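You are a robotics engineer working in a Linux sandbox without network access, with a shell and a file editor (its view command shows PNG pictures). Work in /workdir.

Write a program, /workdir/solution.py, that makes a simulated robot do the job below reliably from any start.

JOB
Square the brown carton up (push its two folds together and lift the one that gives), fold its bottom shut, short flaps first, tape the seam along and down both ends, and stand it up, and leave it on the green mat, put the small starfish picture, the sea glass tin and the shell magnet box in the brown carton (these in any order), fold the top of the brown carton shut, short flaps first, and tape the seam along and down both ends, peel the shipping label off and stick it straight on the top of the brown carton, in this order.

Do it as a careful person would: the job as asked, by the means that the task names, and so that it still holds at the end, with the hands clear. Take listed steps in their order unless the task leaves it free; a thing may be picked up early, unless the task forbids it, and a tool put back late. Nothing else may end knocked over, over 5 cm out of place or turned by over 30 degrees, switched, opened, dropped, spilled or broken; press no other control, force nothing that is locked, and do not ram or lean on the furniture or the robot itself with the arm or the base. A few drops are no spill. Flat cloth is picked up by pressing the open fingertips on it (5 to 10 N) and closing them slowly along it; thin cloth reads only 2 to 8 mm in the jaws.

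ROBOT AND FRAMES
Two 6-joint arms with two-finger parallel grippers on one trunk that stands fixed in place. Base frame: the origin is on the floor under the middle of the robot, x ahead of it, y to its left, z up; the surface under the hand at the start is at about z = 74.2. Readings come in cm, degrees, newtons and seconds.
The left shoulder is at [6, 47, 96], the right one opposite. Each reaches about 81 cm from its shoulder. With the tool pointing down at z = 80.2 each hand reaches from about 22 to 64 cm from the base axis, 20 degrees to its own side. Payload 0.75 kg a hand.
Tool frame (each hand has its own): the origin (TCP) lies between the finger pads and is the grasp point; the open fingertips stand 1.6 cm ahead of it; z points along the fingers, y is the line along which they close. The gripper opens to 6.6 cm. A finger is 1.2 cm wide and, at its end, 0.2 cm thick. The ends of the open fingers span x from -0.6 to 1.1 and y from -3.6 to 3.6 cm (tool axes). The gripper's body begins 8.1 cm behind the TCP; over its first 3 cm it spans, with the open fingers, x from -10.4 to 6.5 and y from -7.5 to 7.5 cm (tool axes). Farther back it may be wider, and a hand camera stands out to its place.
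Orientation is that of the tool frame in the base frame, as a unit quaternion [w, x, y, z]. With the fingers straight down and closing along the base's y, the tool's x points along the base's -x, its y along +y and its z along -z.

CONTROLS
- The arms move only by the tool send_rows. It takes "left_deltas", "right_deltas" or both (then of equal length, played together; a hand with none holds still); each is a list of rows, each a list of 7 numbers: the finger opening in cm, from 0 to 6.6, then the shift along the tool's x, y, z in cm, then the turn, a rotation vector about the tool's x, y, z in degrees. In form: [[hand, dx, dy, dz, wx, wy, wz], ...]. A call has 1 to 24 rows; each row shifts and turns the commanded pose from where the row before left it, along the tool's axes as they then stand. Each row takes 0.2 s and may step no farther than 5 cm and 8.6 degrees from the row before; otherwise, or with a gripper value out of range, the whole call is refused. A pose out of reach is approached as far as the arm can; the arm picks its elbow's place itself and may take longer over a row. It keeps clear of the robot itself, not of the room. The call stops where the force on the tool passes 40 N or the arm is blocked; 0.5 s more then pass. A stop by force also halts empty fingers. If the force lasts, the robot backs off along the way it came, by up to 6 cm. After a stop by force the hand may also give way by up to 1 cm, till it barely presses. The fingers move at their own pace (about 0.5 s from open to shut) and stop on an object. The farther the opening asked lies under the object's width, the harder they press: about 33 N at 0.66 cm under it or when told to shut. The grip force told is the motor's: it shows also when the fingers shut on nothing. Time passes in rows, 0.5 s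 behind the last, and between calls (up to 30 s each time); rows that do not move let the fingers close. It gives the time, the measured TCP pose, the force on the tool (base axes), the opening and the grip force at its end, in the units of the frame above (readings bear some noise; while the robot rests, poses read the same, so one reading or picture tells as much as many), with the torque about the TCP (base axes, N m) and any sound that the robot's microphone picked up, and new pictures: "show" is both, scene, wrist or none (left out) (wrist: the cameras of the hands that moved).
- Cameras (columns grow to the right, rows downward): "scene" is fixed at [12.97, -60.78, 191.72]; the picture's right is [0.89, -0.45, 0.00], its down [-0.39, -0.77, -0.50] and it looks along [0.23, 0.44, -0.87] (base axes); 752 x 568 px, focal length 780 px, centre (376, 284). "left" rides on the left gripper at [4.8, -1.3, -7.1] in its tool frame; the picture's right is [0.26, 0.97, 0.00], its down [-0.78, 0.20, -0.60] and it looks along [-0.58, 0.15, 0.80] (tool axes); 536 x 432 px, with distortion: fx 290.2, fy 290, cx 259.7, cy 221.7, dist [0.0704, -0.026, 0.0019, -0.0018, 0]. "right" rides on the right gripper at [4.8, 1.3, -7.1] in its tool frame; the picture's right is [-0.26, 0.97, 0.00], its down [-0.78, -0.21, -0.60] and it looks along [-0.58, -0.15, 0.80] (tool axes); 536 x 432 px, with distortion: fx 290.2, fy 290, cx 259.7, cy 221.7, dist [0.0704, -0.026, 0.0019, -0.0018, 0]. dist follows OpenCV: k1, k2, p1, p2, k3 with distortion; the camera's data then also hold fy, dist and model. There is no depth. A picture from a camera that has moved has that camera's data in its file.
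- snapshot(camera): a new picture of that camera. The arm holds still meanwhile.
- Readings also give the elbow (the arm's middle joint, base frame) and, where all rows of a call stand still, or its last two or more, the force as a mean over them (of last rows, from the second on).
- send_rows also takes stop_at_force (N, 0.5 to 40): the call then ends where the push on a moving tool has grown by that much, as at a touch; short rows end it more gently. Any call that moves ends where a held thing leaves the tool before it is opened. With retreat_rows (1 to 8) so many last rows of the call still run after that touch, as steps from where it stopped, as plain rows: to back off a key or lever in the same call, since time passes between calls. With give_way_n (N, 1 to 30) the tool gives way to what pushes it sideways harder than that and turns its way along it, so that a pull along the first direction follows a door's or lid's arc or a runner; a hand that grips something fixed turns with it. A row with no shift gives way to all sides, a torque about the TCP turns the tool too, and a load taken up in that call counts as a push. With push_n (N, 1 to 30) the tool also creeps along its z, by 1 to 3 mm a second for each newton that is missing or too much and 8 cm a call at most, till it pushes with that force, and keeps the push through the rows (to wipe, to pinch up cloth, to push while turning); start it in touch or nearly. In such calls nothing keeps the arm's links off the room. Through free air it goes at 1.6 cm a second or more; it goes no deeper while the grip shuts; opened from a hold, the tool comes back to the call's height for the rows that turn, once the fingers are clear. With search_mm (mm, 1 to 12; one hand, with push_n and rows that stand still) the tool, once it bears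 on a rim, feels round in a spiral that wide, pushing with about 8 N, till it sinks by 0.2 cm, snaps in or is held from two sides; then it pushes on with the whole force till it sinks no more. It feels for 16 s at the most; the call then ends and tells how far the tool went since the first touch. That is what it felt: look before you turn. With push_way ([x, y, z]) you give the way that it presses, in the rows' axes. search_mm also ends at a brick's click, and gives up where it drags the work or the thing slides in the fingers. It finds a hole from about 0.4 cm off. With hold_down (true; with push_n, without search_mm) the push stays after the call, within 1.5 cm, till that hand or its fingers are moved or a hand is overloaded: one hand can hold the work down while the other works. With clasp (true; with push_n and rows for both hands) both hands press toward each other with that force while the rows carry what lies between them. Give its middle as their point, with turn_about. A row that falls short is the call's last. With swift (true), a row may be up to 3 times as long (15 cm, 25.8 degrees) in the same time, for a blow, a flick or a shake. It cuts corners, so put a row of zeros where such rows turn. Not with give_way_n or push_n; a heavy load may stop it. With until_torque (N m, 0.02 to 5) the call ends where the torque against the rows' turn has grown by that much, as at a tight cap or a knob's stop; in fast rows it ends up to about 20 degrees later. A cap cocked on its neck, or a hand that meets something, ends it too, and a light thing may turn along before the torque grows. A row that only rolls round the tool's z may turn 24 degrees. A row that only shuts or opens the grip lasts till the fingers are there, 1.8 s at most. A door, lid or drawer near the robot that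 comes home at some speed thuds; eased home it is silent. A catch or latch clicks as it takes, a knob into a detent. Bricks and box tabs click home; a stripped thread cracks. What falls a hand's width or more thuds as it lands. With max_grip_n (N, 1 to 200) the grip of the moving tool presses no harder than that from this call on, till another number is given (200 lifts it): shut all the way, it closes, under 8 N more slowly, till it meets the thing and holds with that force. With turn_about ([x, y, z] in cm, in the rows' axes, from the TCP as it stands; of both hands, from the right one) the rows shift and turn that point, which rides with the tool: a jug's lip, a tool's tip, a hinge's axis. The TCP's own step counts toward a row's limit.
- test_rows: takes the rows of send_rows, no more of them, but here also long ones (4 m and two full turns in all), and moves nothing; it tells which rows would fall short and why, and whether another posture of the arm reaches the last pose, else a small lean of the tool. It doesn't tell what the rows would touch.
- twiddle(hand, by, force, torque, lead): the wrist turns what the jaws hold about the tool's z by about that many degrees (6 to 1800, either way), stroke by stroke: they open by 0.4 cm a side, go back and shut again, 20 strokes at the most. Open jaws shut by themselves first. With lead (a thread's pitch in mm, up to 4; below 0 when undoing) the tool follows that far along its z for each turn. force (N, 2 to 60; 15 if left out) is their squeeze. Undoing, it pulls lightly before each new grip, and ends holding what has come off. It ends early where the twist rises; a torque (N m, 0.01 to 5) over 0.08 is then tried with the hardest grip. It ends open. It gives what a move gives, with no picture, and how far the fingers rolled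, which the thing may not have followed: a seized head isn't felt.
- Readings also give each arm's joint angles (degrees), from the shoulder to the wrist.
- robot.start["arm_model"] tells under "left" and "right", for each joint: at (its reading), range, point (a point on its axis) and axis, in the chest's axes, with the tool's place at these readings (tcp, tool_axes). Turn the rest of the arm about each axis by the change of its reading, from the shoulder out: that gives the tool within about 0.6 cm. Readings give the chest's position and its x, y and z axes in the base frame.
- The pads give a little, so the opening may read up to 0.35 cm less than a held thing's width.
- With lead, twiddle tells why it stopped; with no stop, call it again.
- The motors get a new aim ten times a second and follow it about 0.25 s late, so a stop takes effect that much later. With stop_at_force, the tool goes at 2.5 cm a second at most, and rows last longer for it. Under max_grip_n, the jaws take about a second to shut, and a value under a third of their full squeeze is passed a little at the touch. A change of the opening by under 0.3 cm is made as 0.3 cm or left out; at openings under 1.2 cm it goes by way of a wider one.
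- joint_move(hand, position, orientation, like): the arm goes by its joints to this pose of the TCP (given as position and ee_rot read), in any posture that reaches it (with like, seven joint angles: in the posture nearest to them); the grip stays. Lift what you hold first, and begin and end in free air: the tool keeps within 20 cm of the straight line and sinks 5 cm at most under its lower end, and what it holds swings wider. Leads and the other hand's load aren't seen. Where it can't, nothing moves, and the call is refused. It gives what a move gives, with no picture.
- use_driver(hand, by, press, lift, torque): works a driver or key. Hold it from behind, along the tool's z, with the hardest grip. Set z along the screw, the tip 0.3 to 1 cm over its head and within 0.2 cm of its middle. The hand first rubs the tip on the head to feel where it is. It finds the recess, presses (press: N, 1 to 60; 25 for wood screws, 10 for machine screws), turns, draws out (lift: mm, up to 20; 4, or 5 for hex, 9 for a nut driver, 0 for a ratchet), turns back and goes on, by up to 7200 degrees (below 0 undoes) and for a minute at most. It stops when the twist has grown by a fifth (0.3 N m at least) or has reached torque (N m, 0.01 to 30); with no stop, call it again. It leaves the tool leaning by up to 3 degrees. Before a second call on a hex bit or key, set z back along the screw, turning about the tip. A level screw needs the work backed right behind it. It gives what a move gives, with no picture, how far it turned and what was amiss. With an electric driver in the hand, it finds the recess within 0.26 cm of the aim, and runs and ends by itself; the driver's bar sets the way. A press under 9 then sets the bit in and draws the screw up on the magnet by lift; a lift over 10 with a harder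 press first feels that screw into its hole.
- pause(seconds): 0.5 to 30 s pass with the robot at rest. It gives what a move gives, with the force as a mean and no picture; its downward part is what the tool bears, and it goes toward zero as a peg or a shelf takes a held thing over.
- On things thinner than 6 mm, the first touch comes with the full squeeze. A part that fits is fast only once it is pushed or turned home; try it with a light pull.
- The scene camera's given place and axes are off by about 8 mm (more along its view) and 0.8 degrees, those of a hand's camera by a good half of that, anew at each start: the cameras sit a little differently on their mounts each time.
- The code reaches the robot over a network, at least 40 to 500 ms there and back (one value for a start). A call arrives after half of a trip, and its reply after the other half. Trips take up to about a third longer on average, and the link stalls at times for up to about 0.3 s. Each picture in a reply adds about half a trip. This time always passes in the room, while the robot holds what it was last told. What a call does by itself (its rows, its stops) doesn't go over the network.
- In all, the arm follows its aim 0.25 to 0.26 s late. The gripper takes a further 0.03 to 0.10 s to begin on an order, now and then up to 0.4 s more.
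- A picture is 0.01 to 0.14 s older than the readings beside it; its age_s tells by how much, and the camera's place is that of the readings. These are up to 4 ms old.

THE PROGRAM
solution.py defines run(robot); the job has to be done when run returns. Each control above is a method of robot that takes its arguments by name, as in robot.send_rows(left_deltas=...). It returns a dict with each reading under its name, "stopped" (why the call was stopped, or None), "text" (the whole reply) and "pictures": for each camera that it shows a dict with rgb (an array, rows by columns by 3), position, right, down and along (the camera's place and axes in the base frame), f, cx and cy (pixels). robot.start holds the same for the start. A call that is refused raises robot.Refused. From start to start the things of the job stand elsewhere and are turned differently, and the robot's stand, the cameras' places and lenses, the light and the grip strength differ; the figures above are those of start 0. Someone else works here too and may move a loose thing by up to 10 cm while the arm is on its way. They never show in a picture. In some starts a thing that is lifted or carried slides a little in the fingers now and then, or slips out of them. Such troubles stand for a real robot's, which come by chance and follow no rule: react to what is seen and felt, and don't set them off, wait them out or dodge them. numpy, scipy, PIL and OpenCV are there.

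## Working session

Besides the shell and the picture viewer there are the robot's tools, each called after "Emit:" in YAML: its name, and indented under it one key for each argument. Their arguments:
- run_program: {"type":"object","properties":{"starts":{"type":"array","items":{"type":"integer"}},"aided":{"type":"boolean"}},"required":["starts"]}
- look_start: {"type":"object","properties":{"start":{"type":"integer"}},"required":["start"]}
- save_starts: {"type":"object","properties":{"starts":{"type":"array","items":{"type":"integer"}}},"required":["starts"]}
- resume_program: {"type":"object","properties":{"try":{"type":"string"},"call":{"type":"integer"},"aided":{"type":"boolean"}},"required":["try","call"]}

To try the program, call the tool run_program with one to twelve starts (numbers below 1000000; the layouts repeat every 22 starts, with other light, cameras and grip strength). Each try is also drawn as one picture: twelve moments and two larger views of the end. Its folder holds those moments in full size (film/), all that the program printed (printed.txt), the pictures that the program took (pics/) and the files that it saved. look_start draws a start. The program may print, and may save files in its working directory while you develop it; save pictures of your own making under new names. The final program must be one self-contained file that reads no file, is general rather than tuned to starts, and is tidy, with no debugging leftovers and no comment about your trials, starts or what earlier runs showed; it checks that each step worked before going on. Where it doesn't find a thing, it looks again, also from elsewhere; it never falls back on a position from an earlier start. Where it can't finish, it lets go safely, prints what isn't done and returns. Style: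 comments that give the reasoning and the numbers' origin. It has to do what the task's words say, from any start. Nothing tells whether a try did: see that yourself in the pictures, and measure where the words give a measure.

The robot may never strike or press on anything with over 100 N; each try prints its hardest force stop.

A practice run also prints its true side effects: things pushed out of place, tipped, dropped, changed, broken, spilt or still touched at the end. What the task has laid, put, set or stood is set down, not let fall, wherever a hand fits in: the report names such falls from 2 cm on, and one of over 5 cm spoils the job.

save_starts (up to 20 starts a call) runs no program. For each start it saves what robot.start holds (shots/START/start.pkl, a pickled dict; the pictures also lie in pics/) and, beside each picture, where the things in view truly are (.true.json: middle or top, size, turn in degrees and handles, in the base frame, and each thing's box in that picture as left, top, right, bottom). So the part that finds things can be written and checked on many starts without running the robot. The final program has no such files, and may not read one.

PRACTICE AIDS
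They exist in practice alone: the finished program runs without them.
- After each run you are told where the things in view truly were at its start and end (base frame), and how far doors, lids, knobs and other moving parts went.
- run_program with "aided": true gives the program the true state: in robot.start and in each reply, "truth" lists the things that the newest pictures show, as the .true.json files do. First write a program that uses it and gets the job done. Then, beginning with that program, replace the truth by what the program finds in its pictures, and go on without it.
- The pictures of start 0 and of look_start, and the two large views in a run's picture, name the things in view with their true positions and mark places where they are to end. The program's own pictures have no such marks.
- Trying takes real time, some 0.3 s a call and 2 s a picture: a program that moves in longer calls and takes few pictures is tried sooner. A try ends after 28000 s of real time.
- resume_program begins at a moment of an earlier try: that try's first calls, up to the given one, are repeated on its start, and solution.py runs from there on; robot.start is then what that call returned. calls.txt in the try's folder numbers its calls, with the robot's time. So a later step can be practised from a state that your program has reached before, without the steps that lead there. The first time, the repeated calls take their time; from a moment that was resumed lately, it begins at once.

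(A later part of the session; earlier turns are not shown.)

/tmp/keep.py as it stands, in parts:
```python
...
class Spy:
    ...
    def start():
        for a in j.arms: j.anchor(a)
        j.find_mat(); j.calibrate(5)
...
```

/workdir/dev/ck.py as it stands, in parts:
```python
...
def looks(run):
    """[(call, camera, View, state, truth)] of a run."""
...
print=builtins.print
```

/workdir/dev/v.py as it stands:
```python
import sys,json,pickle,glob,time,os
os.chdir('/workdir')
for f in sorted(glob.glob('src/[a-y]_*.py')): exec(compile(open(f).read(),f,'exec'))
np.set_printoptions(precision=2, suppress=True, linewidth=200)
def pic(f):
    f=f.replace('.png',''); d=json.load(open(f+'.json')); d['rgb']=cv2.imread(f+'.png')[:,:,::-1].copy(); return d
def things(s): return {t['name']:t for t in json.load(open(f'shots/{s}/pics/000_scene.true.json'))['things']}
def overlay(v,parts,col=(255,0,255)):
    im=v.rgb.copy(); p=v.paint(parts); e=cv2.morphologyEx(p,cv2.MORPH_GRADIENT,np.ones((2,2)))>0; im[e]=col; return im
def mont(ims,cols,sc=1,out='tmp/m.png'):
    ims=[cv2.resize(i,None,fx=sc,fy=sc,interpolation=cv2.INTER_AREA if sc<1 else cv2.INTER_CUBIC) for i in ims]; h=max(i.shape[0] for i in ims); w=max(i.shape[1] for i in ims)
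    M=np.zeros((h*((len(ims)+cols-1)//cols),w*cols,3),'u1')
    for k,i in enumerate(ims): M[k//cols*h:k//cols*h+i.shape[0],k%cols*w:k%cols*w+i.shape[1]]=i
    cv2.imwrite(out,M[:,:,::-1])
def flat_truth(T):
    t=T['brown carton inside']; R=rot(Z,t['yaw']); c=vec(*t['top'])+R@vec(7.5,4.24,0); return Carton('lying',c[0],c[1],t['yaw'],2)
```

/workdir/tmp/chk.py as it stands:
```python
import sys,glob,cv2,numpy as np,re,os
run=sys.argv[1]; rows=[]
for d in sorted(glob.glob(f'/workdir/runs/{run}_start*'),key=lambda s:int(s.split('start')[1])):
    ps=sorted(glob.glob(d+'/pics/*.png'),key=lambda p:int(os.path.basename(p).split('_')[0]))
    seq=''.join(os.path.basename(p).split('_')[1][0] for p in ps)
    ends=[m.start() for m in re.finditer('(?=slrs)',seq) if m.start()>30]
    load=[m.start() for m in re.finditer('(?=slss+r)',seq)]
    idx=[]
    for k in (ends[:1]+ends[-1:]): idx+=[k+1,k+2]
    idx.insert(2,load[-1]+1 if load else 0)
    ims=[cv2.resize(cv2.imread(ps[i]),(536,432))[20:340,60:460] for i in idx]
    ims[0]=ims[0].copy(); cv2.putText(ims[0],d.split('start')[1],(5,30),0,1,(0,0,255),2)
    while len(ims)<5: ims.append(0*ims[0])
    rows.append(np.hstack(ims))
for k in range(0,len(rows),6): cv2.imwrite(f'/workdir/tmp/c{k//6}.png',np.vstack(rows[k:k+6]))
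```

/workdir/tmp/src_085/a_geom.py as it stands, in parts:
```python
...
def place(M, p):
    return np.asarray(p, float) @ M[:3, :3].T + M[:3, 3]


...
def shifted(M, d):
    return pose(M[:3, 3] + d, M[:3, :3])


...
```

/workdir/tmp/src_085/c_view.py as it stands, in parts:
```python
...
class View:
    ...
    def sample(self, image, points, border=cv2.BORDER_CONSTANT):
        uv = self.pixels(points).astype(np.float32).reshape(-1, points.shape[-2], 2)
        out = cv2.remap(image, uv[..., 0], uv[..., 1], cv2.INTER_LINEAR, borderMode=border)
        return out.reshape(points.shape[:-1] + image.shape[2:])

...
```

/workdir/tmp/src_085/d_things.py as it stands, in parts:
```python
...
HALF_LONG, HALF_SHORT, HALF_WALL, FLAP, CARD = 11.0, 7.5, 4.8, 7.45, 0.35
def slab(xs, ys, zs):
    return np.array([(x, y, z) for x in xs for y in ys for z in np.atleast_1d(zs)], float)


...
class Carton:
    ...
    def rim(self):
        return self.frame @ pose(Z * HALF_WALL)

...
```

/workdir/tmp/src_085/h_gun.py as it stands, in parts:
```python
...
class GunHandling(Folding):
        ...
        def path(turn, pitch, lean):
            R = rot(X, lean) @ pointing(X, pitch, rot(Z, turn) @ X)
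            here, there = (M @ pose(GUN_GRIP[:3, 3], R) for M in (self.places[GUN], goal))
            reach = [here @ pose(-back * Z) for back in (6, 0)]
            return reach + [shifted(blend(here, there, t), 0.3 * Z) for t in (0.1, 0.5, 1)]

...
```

View /workdir/tmp/c0.png

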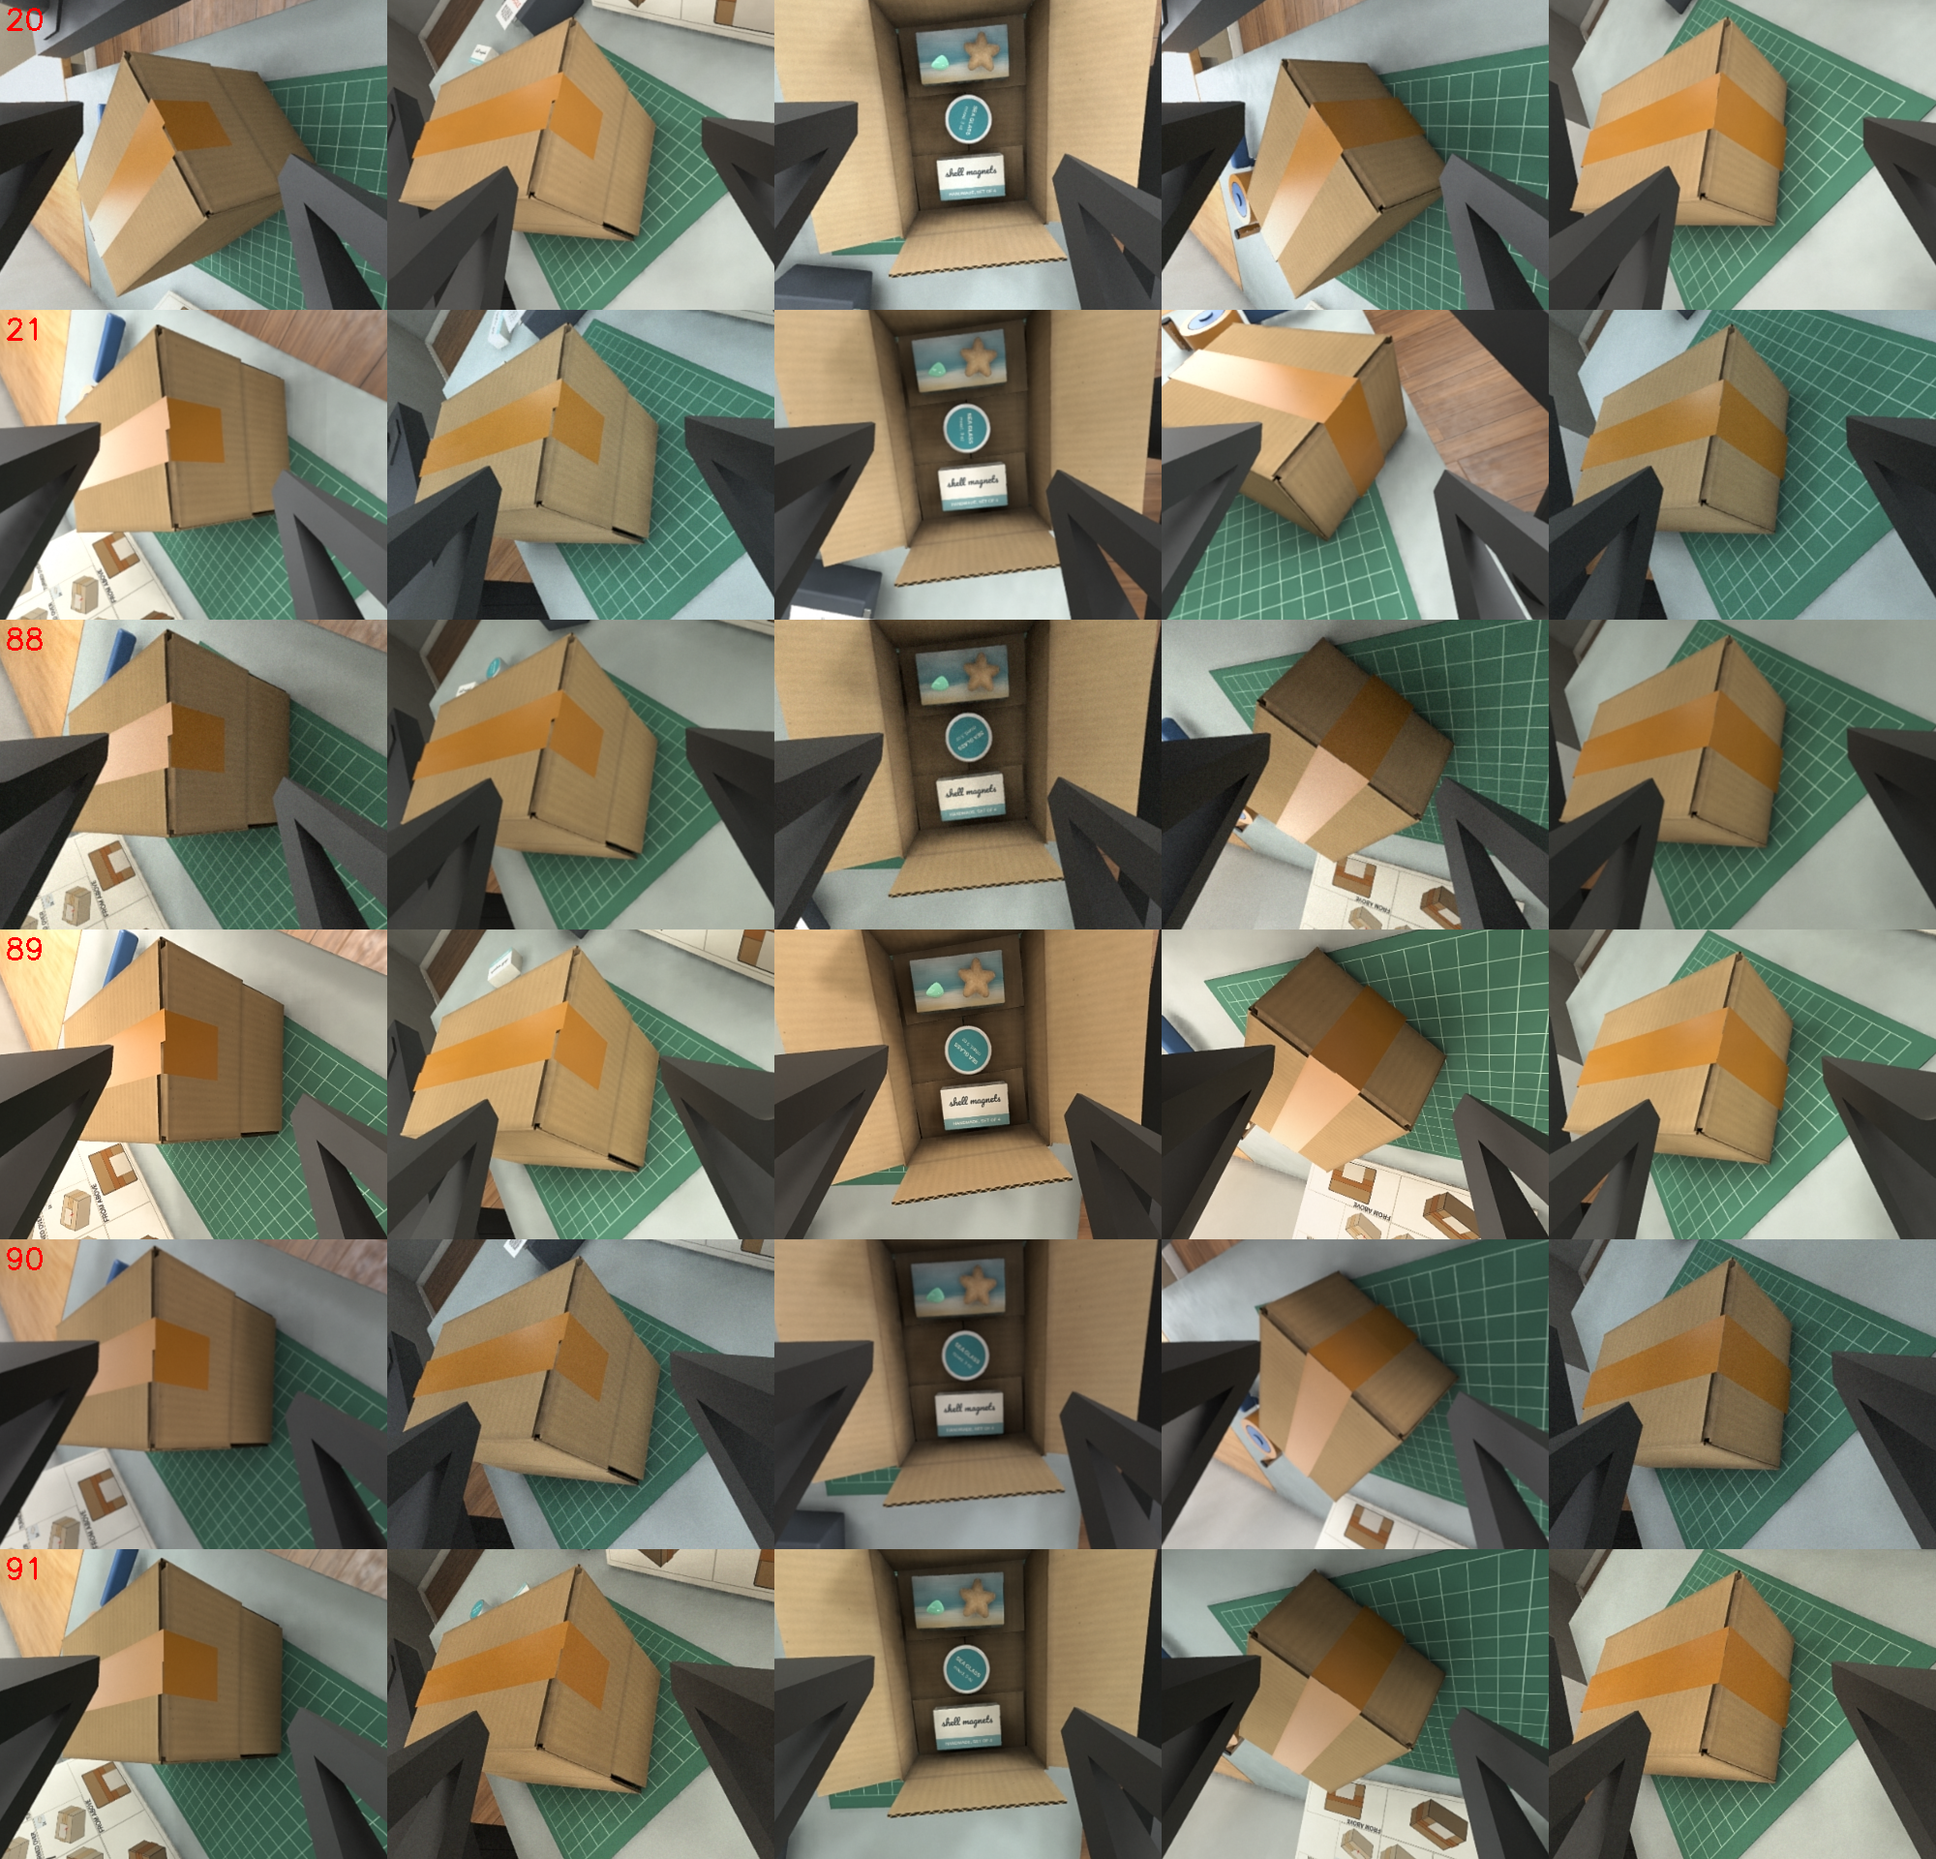

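View /workdir/tmp/c1.png

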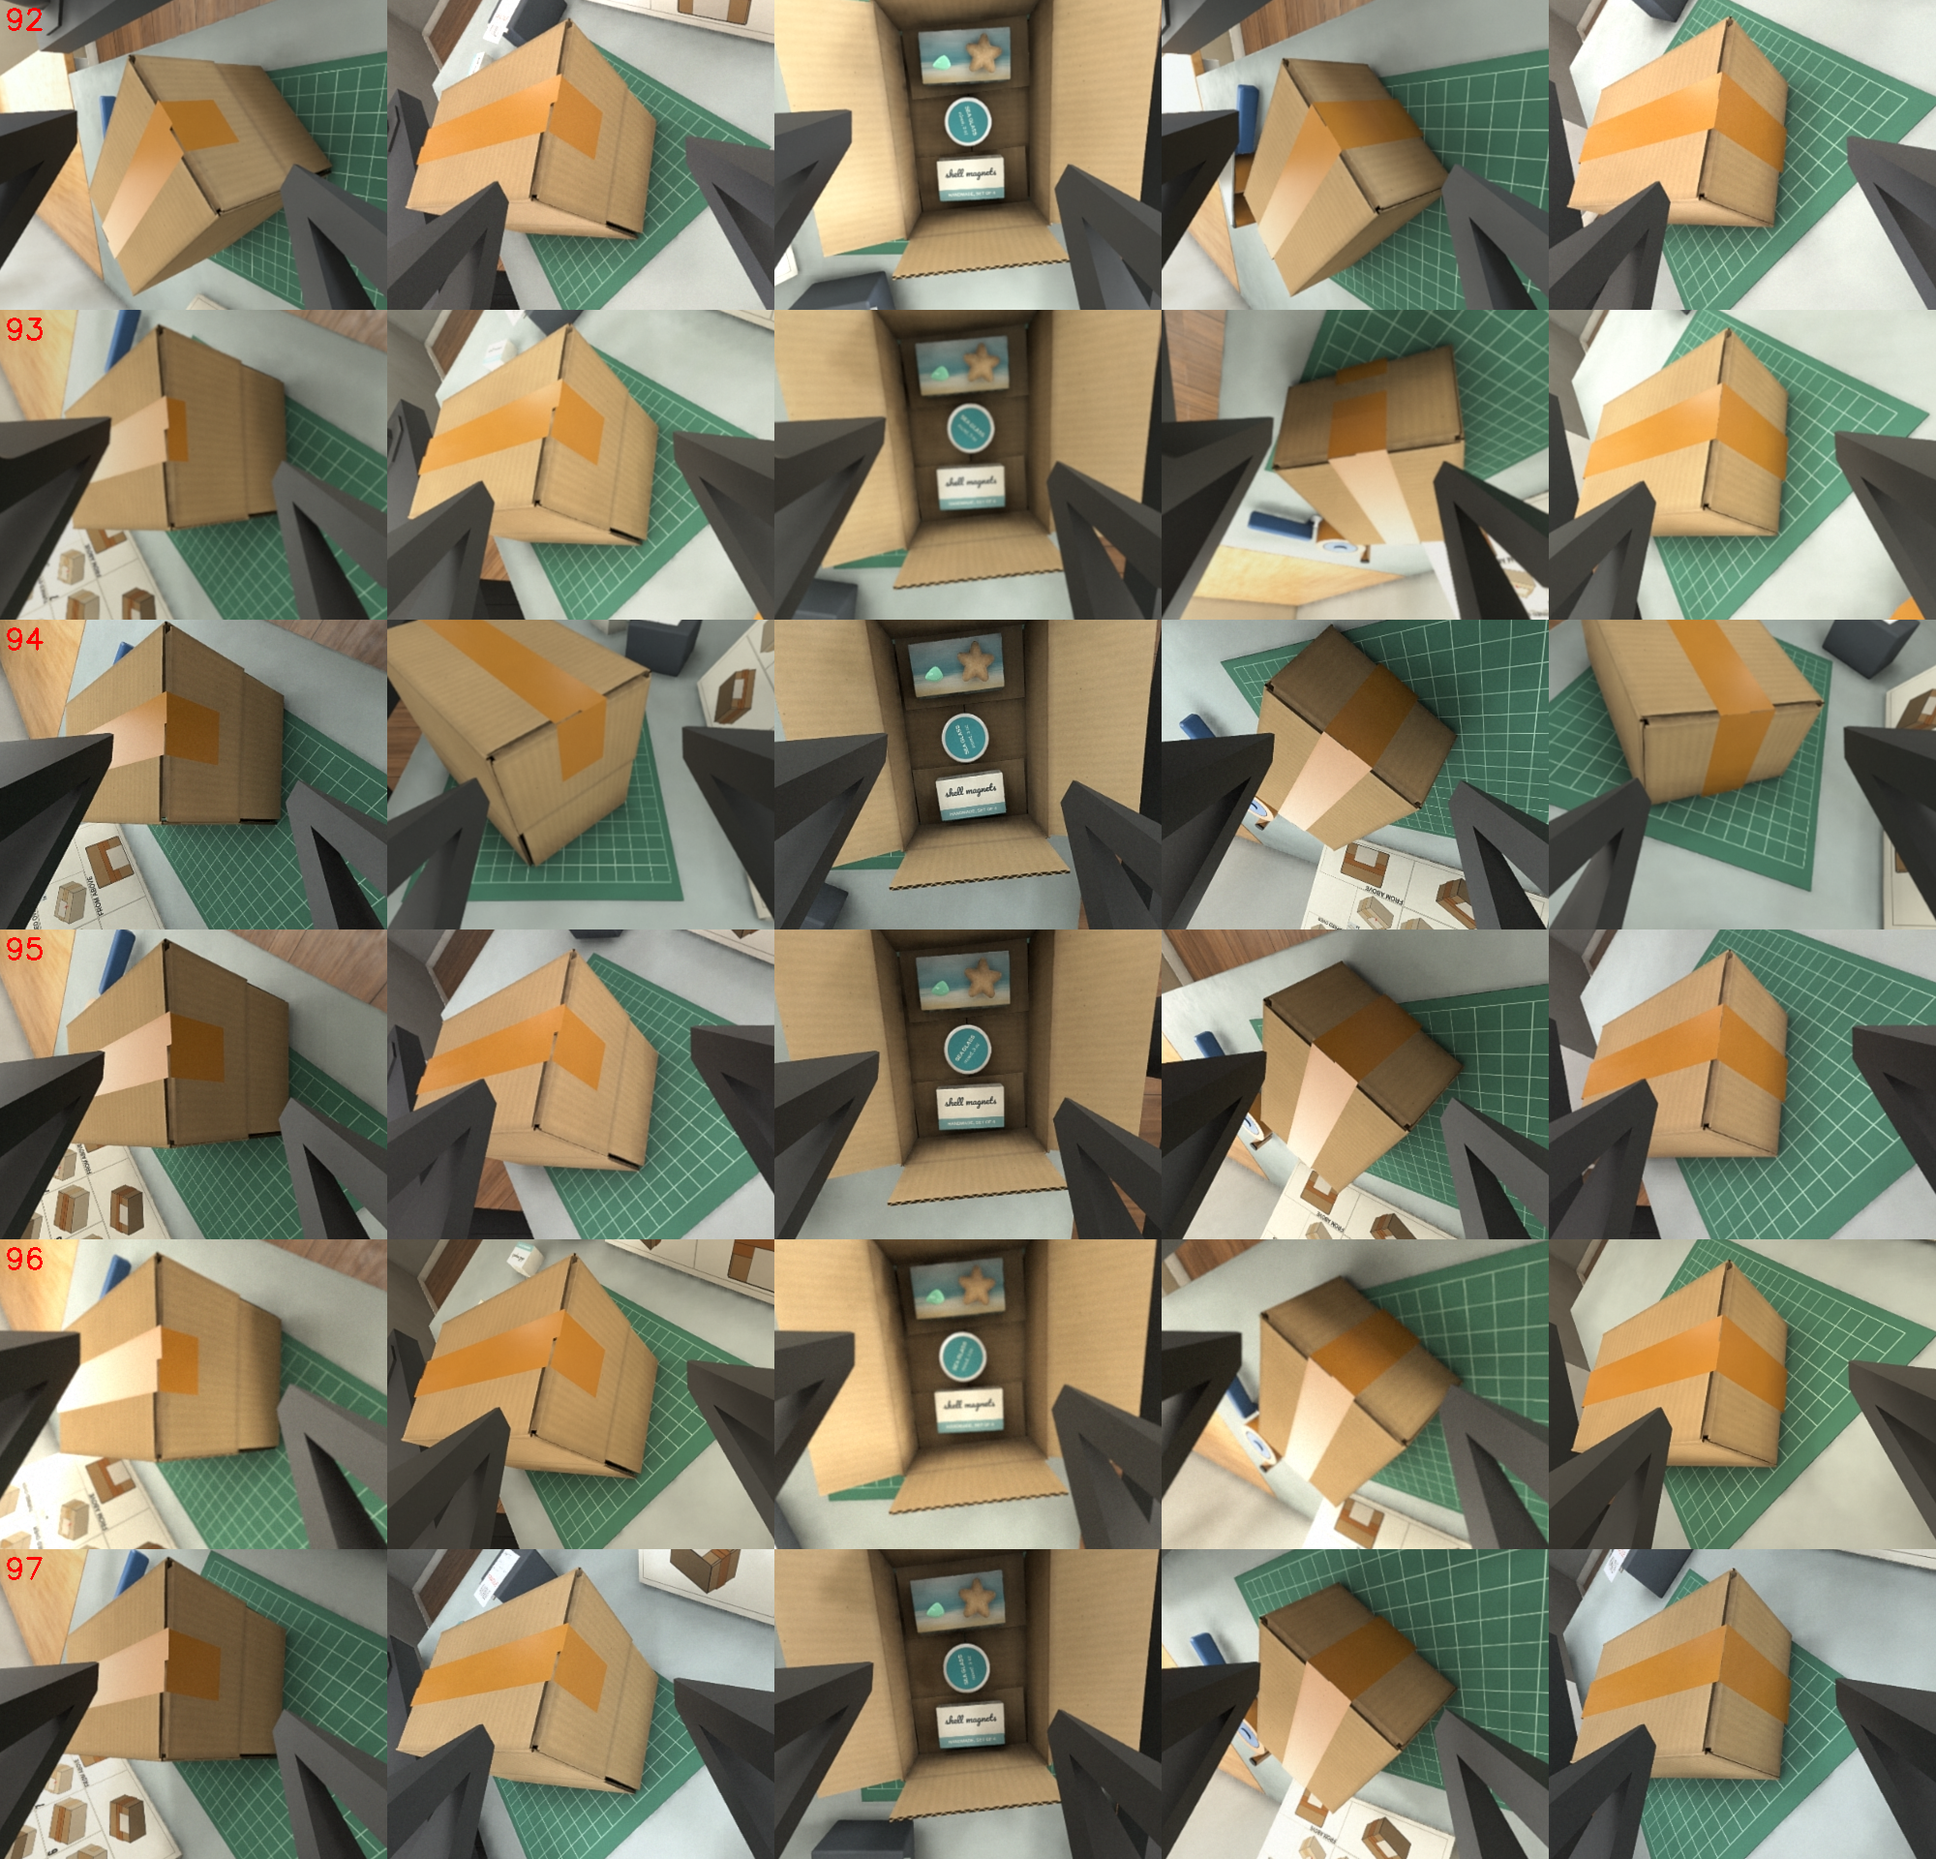

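```bash
cd /workdir; cat dev/ck.py; cat dev/harness.py | head -150; cat dev/y1.py
```

```text
exec(open('/workdir/dev/v.py').read())
exec(open('/workdir/dev/harness.py').read())
def load(run,call=None):
    f=sorted(glob.glob(f'/workdir/runs/{run}*/ck_{call or "*"}.pkl'),key=lambda s:int(s.split('_')[-1][:-4]))[-1]
    c=pickle.load(open(f,'rb')); cls=[v for v in globals().values() if isinstance(v,type) and issubclass(v,Mover)]; j=object.__new__(max(cls,key=lambda c:len(c.__mro__))); j.__dict__.update(unflat(c[4],{})); j.tr=c[3]; return j
def layout(n):
    j=load('053',321); j.robot=None; T={}
    for f in glob.glob(f'/workdir/shots/{n}/pics/*.true.json'): T.update({t['name']:t for t in json.load(open(f))['things']})
    for a in j.arms: a.adjust(np.zeros(16))
    j.mat=level_pose(*T['green mat']['top'][:2],0); j.places={GUN:level_pose(*json.load(open('/workdir/dev/guns.json'))[str(n)])}
    for k in ITEMS+(LABEL,):
        t=T.get(TRUE.get(k.name,k.name))
        if t: j.places[k]=level_pose(*t['centre'][:2],t['yaw']+90*(k is LABEL))
    return j
def looks(run):
    """[(call, camera, View, state, truth)] of a run."""
    d=glob.glob(f'/workdir/runs/{run}')[0]; out=[]; f=open(d+'/looks.pkl','rb'); cnt={}
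    files={c:sorted(glob.glob(d+f'/pics/*_{c}.png'),key=lambda s:int(os.path.basename(s).split('_')[0])) for c in('scene','left','right')}
    for c in files: files[c]=[x for x in files[c] if not os.path.basename(x).startswith('000_')]
    while True:
        try: n,cam,P,clear,st,arms,tr=pickle.load(f)
        except EOFError: break
        k=cnt[cam]=cnt.get(cam,-1)+1
        def make(fn=files[cam][k],P=P,clear=clear):
            v=View(pic(fn)); v.pose=P; v.clear=np.unpackbits(clear)[:v.clear.size].reshape(v.clear.shape).astype(np.float32); v.file=fn; return v
        out.append((n,cam,make,unflat(st,{}),tr))
    return out
def at(run,step):
    for f in glob.glob(f'/workdir/runs/{run}/ck_*'):
        if pickle.load(open(f,'rb'))[2]==step: return load(run,f.split('_')[-1][:-4])
print=builtins.print
# ======================= DEV HARNESS =======================
import pickle, time, traceback, glob
np.set_printoptions(precision=1, suppress=True, linewidth=200)
import builtins
def log(*a):
    with open('log.txt','a') as f: builtins.print(*a,file=f)
def print(*a):
    import sys
    builtins.print(*a)
    if sys.exc_info()[1]: log('TROUBLE',' '.join(x.name for x in traceback.extract_tb(sys.exc_info()[2]) if x.name not in('g','h','attempt')),type(sys.exc_info()[1]).__name__,str(sys.exc_info()[1])[:150])
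class Spy:
    def __init__(s,robot,n=0):
        s._r=robot; s.start=robot.start; s.Refused=robot.Refused; s.n=n; s.tr={}; s.job=None; s.rd=np.eye(4); s.quiet=False; s.last=None; s.seen(robot.start)
    def seen(s,o):
        s.fresh={t['name'].replace('brown carton ',''):dict(t) for t in o.get('truth',[])}
        j=s.job
        if j and j.sightings and 'green mat' in s.tr and j.mat is not None and hasattr(j,'calibrated'):
            T=j.mat@inv(level_pose(*s.tr['green mat']['top'][:2],0))
            for n,t in s.fresh.items():
                if n!='green mat':
                    for k in('centre','top','handles'):
                        if k in t and np.size(t[k]) and not isinstance(t[k][0],dict): t[k]=np.round(place(T,t[k]),1).tolist()
                    if 'yaw' in t: t['yaw']+=heading(T[:,0])
        s.tr.update(s.fresh)
    def line(s):
        m='    T '+' '.join(''.join(w[0] for w in n.split()[:2])+':%.0f'%t['now'] for n,t in sorted(s.fresh.items()) if 'now' in t and abs(t['now'])>1.5 and n not in('right wall','back wall'))
        c=s.fresh.get('brown carton')
        if c: m+=' C%s y%.0f t%.0f'%(c['centre'],c['yaw'],c['tilt'])
        g=s.fresh.get('blue tape gun'); j=s.job
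        if g and j and j.right.weight and g.get('handles'):
            G=inv(j.gun_grip@inv(s.rd)); h=g['handles'][0]; h=h['at'] if isinstance(h,dict) else h
            a,b=place(inv(G),vec(*g['centre']))-(0,0,76.9),place(inv(G),vec(*h))-(0,0,76.9); d=a-b
            m+=' G[%.1f %.1f %.1f] tw%.0f,%.0f'%(*a,heading(d)-heading((9.38,1.66)),heading((d[0],d[2])))
        if m!=s.last: log(m)
        s.last=m
    def __getattr__(s,name):
        def call(**kw):
            if name=='send_rows' and SHOW and not s.quiet and 'show' not in kw: kw['show']=SHOW
            o=getattr(s._r,name)(**kw); s.n+=1; s.seen(o)
            for l in o['text'].split('\n'):
                if l and not l.startswith(('left_','right_','chest','time','left joints','right joints','taken','stopped','stops so far')): log(s.n,'!!',l[:200])
            if o.get('stopped'): log(s.n,'STOP',o['stopped'][:130])
            if name=='send_rows' and not s.quiet:
                out=''
                for a in s.job.arms:
                    if a.name+'_deltas' in kw:
                        r=a.fk(np.delete(o[a.name+'_joint angles'],2)+a.zero); p=place(r,a.point); s.rd=r if a.name=='right' else s.rd
                        out+=' %s%s e%s F%s g%.2f'%(a.name[0],np.round(p,1),np.round(p-place(a.aim,a.point),1),np.round(o[a.name+'_wrist_force']).astype(int),o[a.name+'_gripper_width'])
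                log(s.n,out)
                if s.fresh: s.line()
            return o
        return call
SHOW=None
KINDS={k.name:k for k in list(globals().values()) if isinstance(k,Kind)}
def flat(v):
    if isinstance(v,Kind): return '__kind:'+v.name
    if isinstance(v,dict): return {flat(k):flat(x) for k,x in v.items()}
    if isinstance(v,(list,tuple,set)): return type(v)(flat(x) for x in v)
    if hasattr(v,'__dict__') and type(v).__name__ in globals(): return {'__cls':type(v).__name__,'__id':id(v),**flat(v.__dict__)}
    return v
def unflat(v,seen):
    if isinstance(v,str) and v.startswith('__kind:'): return KINDS[v[7:]]
    if isinstance(v,dict) and '__cls' in v:
        if v['__id'] not in seen:
            o=seen[v['__id']]=object.__new__(globals()[v['__cls']]); o.__dict__.update({k:unflat(x,seen) for k,x in v.items() if not k.startswith('__')})
        return seen[v['__id']]
    if isinstance(v,dict): return {unflat(k,seen):unflat(x,seen) for k,x in v.items()}
    if isinstance(v,(list,tuple,set)): return type(v)(unflat(x,seen) for x in v)
    return v
def key(o): return 'ck_%s.pkl'%'_'.join('%.1f'%x for x in (*o['left_position'],*o['right_position']))
def state(j): return flat({k:v for k,v in j.__dict__.items() if k not in('robot','reply')})
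def ckpt(j,name):
    pickle.dump((j.robot.n,j.reply['time_s'],name,j.robot.tr,state(j)),open('ck_%d.pkl'%j.robot.n,'wb')); log('==',name,'call',j.robot.n,'t %.0f'%j.reply['time_s'])
def begin(robot,cls,ck=None):
    spy=Spy(robot)
    if 'scene' not in spy.start.get('pictures',{}): spy.start={**spy.start,'pictures':pickle.load(open('/workdir/shots/0/start.pkl','rb'))['pictures']}
    j=cls(spy); spy.job=j; j.at=None
    if ck:
        best=None
        for f in glob.glob('/workdir/runs/%s/ck_%d.pkl'%ck if isinstance(ck,tuple) else '/workdir/runs/%s_*/ck_*.pkl'%ck):
            c=pickle.load(open(f,'rb')); d=c[4]; e=np.abs(d['left']['motors']-j.left.motors).sum()+np.abs(d['right']['motors']-j.right.motors).sum()+abs(c[1]-robot.start['time_s'])
            if best is None or e<best[0]: best=e,f,c
        spy.n,_,name,t,d=best[2]; spy.tr={**t,**spy.tr}; j.__dict__.update(unflat(d,{})); j.at=name; j.scene_as_told=d.get('scene_as_told',j.scene); log('resumed',best[1],name,'%.1f'%best[0])
        for a in j.arms: a.__dict__.update({**Arm(a.name).__dict__,**a.__dict__})
    return j
def snap(j,c='scene'): j.robot.snapshot(camera=c); j.robot.line()
def hush(f):
    def g(s,*a,**k):
        q=s.robot.quiet; s.robot.quiet=True
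        try: return f(s,*a,**k)
        finally: s.robot.quiet=q
    return g
for _n in ('travel','settle'): setattr(Mover,_n,hush(getattr(Mover,_n)))
def after(cls,name,g):
    f=getattr(cls,name)
    def h(s,*a,**k):
        t=time.process_time()
        try: r=f(s,*a,**k)
        except Trouble as e: log('  ',name,'raised',e); raise
        g(s,r,time.process_time()-t,*a,**k); return r
    setattr(cls,name,h)
def true_carton(j):
    t=j.robot.tr; c=t.get('brown carton'); i=t.get('inside')
    if not i: return ''
    s=t['left wall']['now'] if 'left wall' in t else 0
    if j.carton.stance=='lying':
        p=vec(*c['centre'])+rot(Z,c['yaw'])@X*7.5*cos(s) if 'brown carton' in j.robot.fresh else vec(*i['top'])+rot(Z,i['yaw'])@vec(7.5*cos(s),4.24,0)
    else: p=vec(*c['centre'])+rot(Z,c['yaw']+(s if j.carton.stance=='on flaps' else -s))@X*7.6
    k=j.carton; return 'err [%.1f %.1f] turn %.1f skew %.0f'%(k.x-p[0],k.y-p[1],wrap(k.turn-(c or i)['yaw'],180),k.skew-s)+('' if 'brown carton' in j.robot.fresh else ' (stale)')
def show_carton(j,*a,**k):
    c=j.carton; log('   carton [%.1f %.1f] turn %.1f skew %.0f'%(c.x,c.y,c.turn,c.skew),np.round(c.flaps),true_carton(j),'agree %.2f'%MATCH[-1][0],'misfit %.0f'%MATCH[-1][1],'cpu %.1f'%a[1]); j.robot.line()
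MATCH=[]
after(View,'match',lambda s,r,t,*a,**k: MATCH.append((r[1],s.misfit)))
after(Sight,'find_carton',show_carton); after(Sight,'find_mat',show_carton)
def _cal(j,r,t,*a):
    j.calibrated=1
    m=j.robot.tr.get('green mat'); log('   calib',[sum(s[0] is a for s in j.sightings) for a in j.arms],'mat',j.mat[:2,3]-(m['top'][:2] if m else 0),'%.1f'%heading(j.mat[:,0]),j.left.zero,j.right.zero); show_carton(j,r,t)
after(Sight,'calibrate',_cal)
TRUE={'starfish picture':'small starfish picture','tape gun':'blue tape gun'}
def _spot(j,r,t,view,kind,*a):
    M,view.score=r
    T=j.robot.tr.get(TRUE.get(kind.name,kind.name))
    if view.score<0.35: log('   spot',kind.name,'none %.2f'%view.score)
    else: log('   spot',kind.name,'%.2f'%view.score,M[:2,3],'%.0f'%heading(M[:,0]),*(['err',M[:2,3]-T['centre'][:2],'%.0f'%wrap(heading(M[:,0])-T['yaw']-90*(kind is LABEL))] if T else []))
after(Sight,'spot',_spot)
def _look(j,v,t,arm=None):
    with open('looks.pkl','ab') as f: pickle.dump((j.robot.n,arm.name if arm else 'scene',v.pose,np.packbits(v.clear>0),flat({k:x for k,x in j.__dict__.items() if k in('mat','carton','places','held')}),[(a.read,a.width,a.q_read) for a in j.arms],j.robot.fresh),f)
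after(Sight,'look',_look)
def _gun(j,r,t,*a):
    log('   in hand',r[0],'agree %.2f'%r[1]); j.robot.rd=j.right.read; j.robot.last=None; j.robot.line()
after(Closing,'fit_gun',_gun)
after(Closing,'hold_gun',lambda j,r,t,s: log('   swivel %.1f'%s))
def _bare(v,f,g=label_shows):
    r=g(v,f); log('   label shows',r); return r
label_shows=_bare
after(Sight,'is_still_there',lambda j,r,t,arm,kind: log('   still there',kind.name,r))
def _search(v,r,t,kind,*a):
    if kind.name=='label': log('   label on top',r[0],'%.2f'%r[1])
after(View,'search',_search)
after(Loading,'floor_covered',lambda j,r,t: log('   covered %.0f'%r))
after(Closing,'end_is_bare',lambda j,r,t,arm: log('   bare',arm.name,r))
after(Job,'back_off',lambda j,r,t: log('   backed off',j.robot.n))
def _tape(s,f=Closing.tape_up): log('== tape%s call'%('2'*(s.carton.stance=='on bottom')),s.robot.n,'t %.0f'%s.reply['time_s']); return f(s)
Closing.tape_up=_tape
def steps(j,todo,until=None):
    names=[n for n,_ in todo]
    try:
        for n,f in todo[names.index(j.at) if j.at else 0:]:
            ckpt(j,n)
            if n==until: break
def which(robot):
    for n in range(20):
        s=pickle.load(open('/workdir/shots/%d/start.pkl'%n,'rb'))
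        if norm(np.subtract(s['left_position']+s['right_position'],robot.start['left_position']+robot.start['right_position']))<0.3 and np.abs(s['pictures']['scene']['position']-np.array(robot.start['pictures']['scene']['position'])).max()<0.02: return n
def once(cls,name,g,count=1,when=lambda *a:True):
    f=getattr(cls,name); left=[count]
    def h(s,*a,**k):
        r=f(s,*a,**k)
        if left[0] and when(s,*a): left[0]-=1; log('INJECT after',name); g(s,*a)
        return r
    setattr(cls,name,h)
def drop(j,arm,w): j.set_grip(w,arm); j.set_grip(0,arm)
def fail(j,*a): raise Trouble('injected')
def run(robot):
    n=which(robot) if not CK else None
    j=begin(robot,Job,CK); j.exp=getattr(j,'exp',EXP.get(n,'')); log('start',n,j.exp)
    if 'G' in j.exp: once(Closing,'take_gun',lambda j:drop(j,j.right,3.2),1); once(Closing,'take_gun',lambda j:drop(j,j.right,2.6),1,lambda j:j.carton.stance=='on bottom')
    if 'I' in j.exp:
        for k in ITEMS: once(Loading,'pick_up',lambda j,k:drop(j,j.left,6),1,lambda j,a,k=k:a is k)
    if 'J' in j.exp:
        f=Closing.crease; Closing.crease=lambda s,p,w,m:f(s,p,w,128 if m>140 and s.carton.stance=='on flaps' and max(s.carton.flaps[:2])<30 else m)
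    if 'F' in j.exp:
        once(Closing,'pinch_and_bend',fail); once(Closing,'gun_sits_well',fail); once(Loading,'pick_up',fail)
        once(Mover,'feel',fail,1,lambda j,arm,way,r:j.carton.stance=='on bottom' and way@j.carton.rim[:3,0]>0)
    names='start survey square stand calib fold turn spread load fold2 peel lay smooth clear'.split()
    steps(j,[(n,f) for n,(_,f) in zip(names,j.steps())],UNTIL)
EXP={}
CK=None; UNTIL=None; INSPECT=False
```

```bash
cd /workdir; python3 tmp/chk.py 084; python3 - <<'E'
import cv2,numpy as np
a=[cv2.imread(f'/workdir/tmp/c{k}.png') for k in (0,1)]
im=np.hstack([np.hstack([x[:,:400],x[:,1200:1600]]) for x in a])
cv2.imwrite('/workdir/tmp/m2.png',cv2.resize(im,None,fx=0.7,fy=0.7,interpolation=cv2.INTER_AREA))
E
```

```text
(no output)
```

View /workdir/tmp/m2.png

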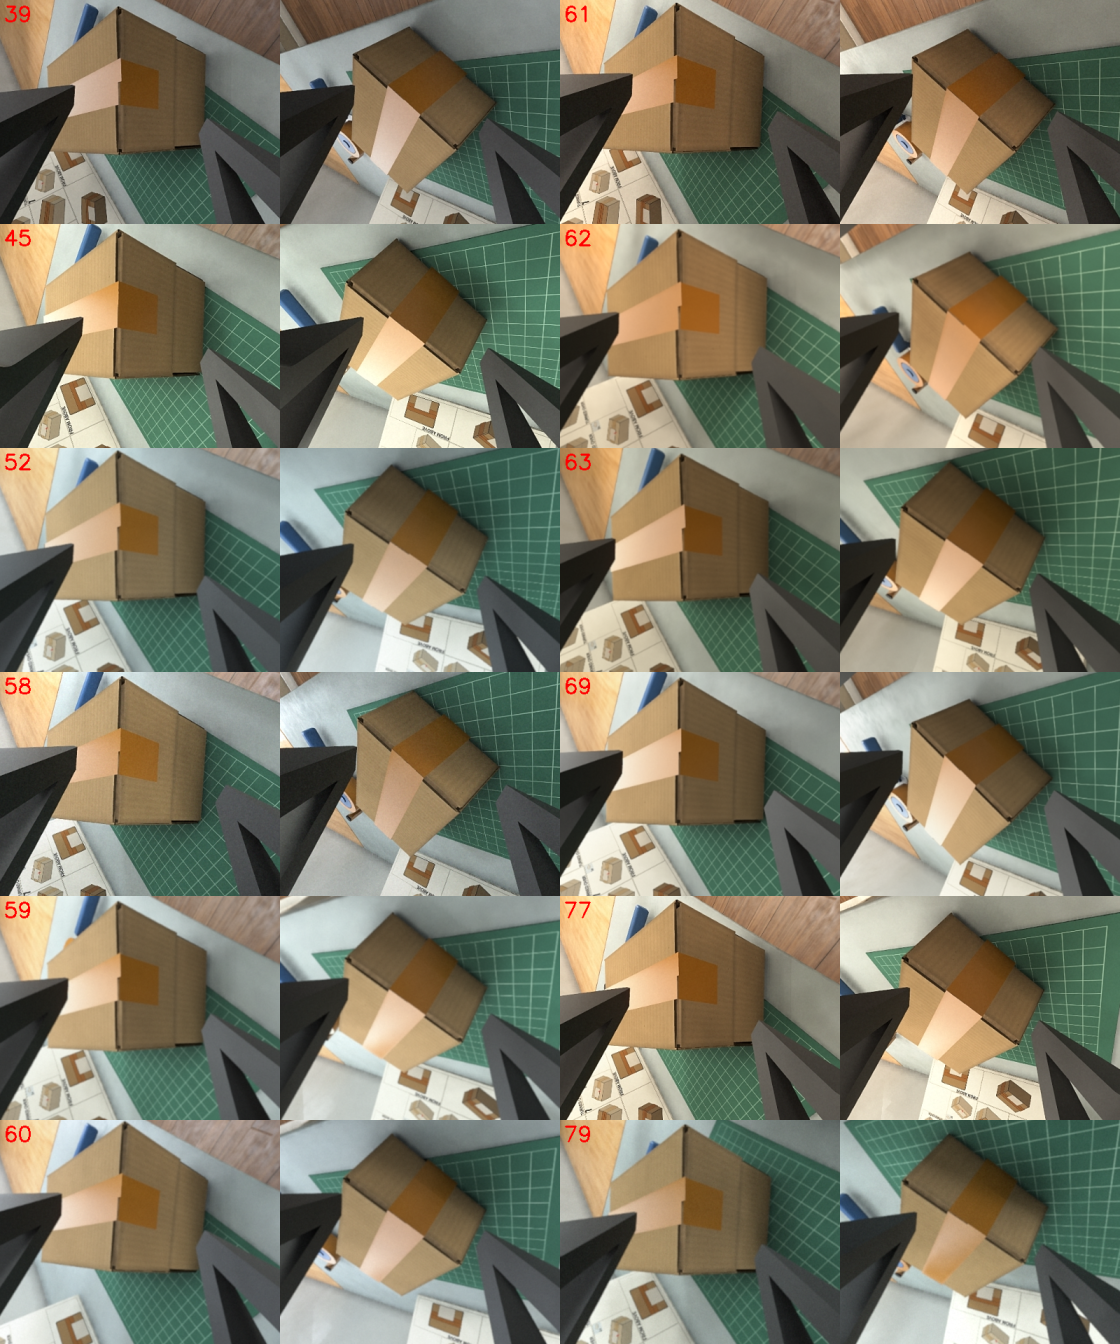

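```bash
cd /workdir; cat > tmp/legs.py <<'E'
exec(open('/workdir/dev/ck.py').read())
import sys
def leg(view,carton,side):
    wall=shifted(carton.rim,-side*(HALF_LONG+CARD)*carton.rim[:3,0])
    zs=np.arange(-1,-9.3,-0.2)
    b=view.redness-view.blueness
    mid,bes=(np.median(view.sample(b,place(wall,slab([0],ys,zs)).reshape(len(ys),-1,3)),0) for ys in ((-1,-0.5,0,0.5,1),(-6,-5,-4.5,4.5,5,6)))
    d=mid-bes
    k=np.argmax(np.append(d<0.15,True))
    return (-zs[k] if k<len(zs) else 9.4), np.median(d[:max(k,1)]), d[:max(k-1,1)].min()
for d in sorted(glob.glob('/workdir/runs/%s_start*'%sys.argv[1])):
    L=looks(os.path.basename(d)); seq=''.join(l[1][0] for l in L); out=''
    for m in re.finditer('(?=slrs)',seq):
        k=m.start()
        if k<30: continue
        for i,side in ((k+1,1),(k+2,-1)):
            n,cam,make,st,tr=L[i]
            out+='  %s %.1f (%.2f %.2f)'%(cam[0],*leg(make(),st['carton'],side))
        out+=' |'
    print(os.path.basename(d),out)
E
sed -i '1a import re' tmp/legs.py; python3 tmp/legs.py 084; python3 tmp/legs.py 083; grep -n "" runs/084_start61/log.txt | sed -n '/== tape call/,/== turn/p' | grep -v "    T " | tail -52 | cut -c1-150
```

```text
084_start39   l 6.0 (0.81 0.50)  r 6.2 (0.64 0.44) |  l 9.4 (0.59 0.44)  r 9.4 (0.73 0.70) |
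084_start45   l 6.2 (0.68 0.41)  r 6.0 (0.60 0.55) |  l 9.4 (0.55 0.42)  r 9.4 (0.71 0.66) |
084_start52   l 6.0 (0.74 0.55)  r 6.2 (0.62 0.50) |  l 9.4 (0.60 0.54)  r 9.4 (0.70 0.61) |
084_start58   l 6.0 (0.72 0.59)  r 6.2 (0.58 0.45) |  l 9.4 (0.65 0.52)  r 9.4 (0.67 0.59) |
084_start59   l 6.0 (0.80 0.65)  r 6.2 (0.60 0.37) |  l 9.4 (0.53 0.48)  r 9.4 (0.71 0.67) |
084_start60   l 6.0 (0.79 0.57)  r 6.2 (0.62 0.46) |  l 9.4 (0.58 0.56)  r 9.4 (0.73 0.67) |
084_start61   l 6.0 (0.84 0.72)  r 6.0 (0.64 0.38) |  l 9.4 (0.58 0.44)  r 9.4 (0.74 0.70) |
084_start62   l 6.4 (0.77 0.50)  r 5.8 (0.55 0.44) |  l 9.4 (0.68 0.59)  r 9.4 (0.70 0.59) |
084_start63   l 6.2 (0.74 0.44)  r 6.2 (0.61 0.48) |  l 9.4 (0.66 0.53)  r 9.4 (0.74 0.60) |
084_start69   l 6.0 (0.71 0.54)  r 6.0 (0.62 0.52) |  l 9.4 (0.53 0.46)  r 9.4 (0.74 0.62) |
084_start77   l 6.0 (0.87 0.78)  r 6.2 (0.65 0.58) |  l 9.4 (0.55 0.51)  r 9.4 (0.74 0.69) |
084_start79   l 6.6 (0.69 0.48)  r 5.6 (0.55 0.41) |  l 9.4 (0.73 0.66)  r 9.4 (0.59 0.52) |
083_start28 
083_start29 
083_start31 
083_start39 
083_start41 
083_start45 
083_start47 
083_start55 
083_start69 
215:346  r[ 49.1 -14.8  94.1] e[ 0.3  0.4 -0.2] F[ 4  1 -6] g2.19
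217:347 !! heard: rip
218:347  r[ 48.8 -14.9  92.7] e[ 0.4 -0.1 -0. ] F[ 1 -1  4] g2.19
220:348 !! heard: rip, rip
221:348  r[ 44.9 -10.4  92.7] e[-0.   0.4 -0.1] F[ 4 -1  2] g2.19
223:349  r[ 44.8 -10.4  92.6] e[-0.1  0.4 -0.2] F[3 1 3] g2.19
225:350 !! heard: rip, rip
226:350  r[41.4 -6.7 92.6] e[-0.6  0.7 -0.1] F[3 1 2] g2.19
228:351  r[41.6 -6.8 92.6] e[-0.5  0.6 -0.2] F[3 2 1] g2.19
230:352  l[37.4 -1.  92.5] e[-0.2  0.3 -0.1] F[ 0  0 -3] g6.59
232:353  l[34.9  1.7 98.6] e[-0. -0.  0.] F[ 2 -4  0] g6.59
234:354  l[46.2 -3.6 95.9] e[0.  0.2 0.5] F[-2  2  0] g1.78
236:357  l[46.2 -4.1 92.2] e[-0.1 -0.3  0.4] F[ 2 -2  6] g0.00
238:358  l[46.  -4.2 92.2] e[-0.3 -0.4  0.4] F[ 3 -3 23] g0.00
240:   carton [42.0 -7.3] turn -49.0 skew 90 [90 90 90 90] err [0.2 0.3] turn -0.0 skew 3 agree 0.97 misfit 3276 cpu 0.6
241:361  r[41.6 -7.1 92.6] e[-0.5  0.2 -0. ] F[-2 -2  5] g2.19
243:362 !! heard: rip, rip
244:362  r[38.  -3.1 92.6] e[-0.8  0.5  0. ] F[-1 -3  1] g2.19
246:363  r[38.  -3.  92.6] e[-0.8  0.5  0. ] F[-3 -1  0] g2.19
248:364 !! heard: rip, rip
249:364  r[35.8 -0.  92.6] e[-0.2  0.3  0.4] F[ 0 -5  6] g2.19
251:365  r[33.9  1.5 92.1] e[-1.   0.6 -0.5] F[ 0 -4  2] g2.19
253:366  r[33.5  1.9 90.9] e[-0.5 -0.1 -1.2] F[-1 -4 -3] g2.19
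255:367  r[33.1  2.6 89.9] e[-0.2 -0.2 -0.9] F[ 0 -4 -4] g2.19
257:368  r[32.9  2.8 89.9] e[-0.2 -0.2 -0.9] F[ 0 -4 -4] g2.19
259:372  r[33.3  2.5 90.6] e[-0.3  0.1 -0.2] F[-1  6 -6] g2.19
261:373  r[33.4  2.2 90.6] e[-0.3  0.1 -0.2] F[ 0  5 -7] g2.19
263:374  r[33.7  2.  90.5] e[-0.3  0.1 -0.3] F[ 0  6 -5] g2.19
265:375  r[33.8  1.9 90.6] e[-0.4  0.2 -0.2] F[-2  6 -5] g2.19
267:376  r[33.8  1.9 90.6] e[-0.7  0.5 -0.2] F[-3  8 -5] g2.19
269:377 !! heard: rip
270:377  r[33.9  1.8 90.6] e[-0.2 -0.  -0. ] F[-3  1 -5] g2.19
272:378 !! heard: rip
273:378  r[34.   2.  87.6] e[-0.1  0.2  0.4] F[-4  4 -2] g2.19
275:379  r[33.2  2.7 86.9] e[-0.3  0.1 -0. ] F[ 1  5 -5] g2.19
277:380  r[29.7  6.7 87.1] e[-0.2  0.  -0.1] F[ 2  4 -6] g2.19
279:381 !! heard: snap
280:381  r[28.   8.6 87.8] e[-0.2  0.  -0. ] F[ 0  5 -5] g2.19
281:382  l[46.  -3.9 92.8] e[-0.2 -0.1  0.2] F[-1  1 -1] g0.00
283:383  l[44.9  2.9 97.8] e[-0.1 -0.2 -0.6] F[ 4 -4  0] g0.00 r[31.2  4.7 98.3] e[-0.3 -0.1 -0.1] F[ 1  3 -4] g2.19
285:   in hand [-0.1  0.   0.5  1.9] agree 0.94
287:   swivel 4.8
288:398  r[ 56.7 -41.9  81. ] e[0.1 0.1 0. ] F[-1  0 -4] g2.19
290:399  r[ 62.7 -49.4  86. ] e[0.1 0.2 0.5] F[-2  1 -3] g2.19
292:401  r[ 63.  -47.   76.4] e[ 0.3 -0.6  0.2] F[-4 -3 13] g2.19
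294:402  r[ 45.8 -41.3  75.1] e[ 0.4 -0.   0.1] F[ 0 -1  1] g5.00
296:403  r[ 44.6 -42.6  81.6] e[-0.1 -0.1 -0.3] F[-1  0 -3] g5.00
297:   spot tape gun 0.97 [ 48.9 -40.3] -5 err [-0.4  0.2] 1
298:   carton [42.2 -7.3] turn -49.3 skew 90 [90 90 90 90] err [0.0 0.1] turn -0.3 skew 3 agree 0.99 misfit 5352 cpu 0.6
300:   bare left False
301:   bare right False
302:== turn call 421 t 875
```

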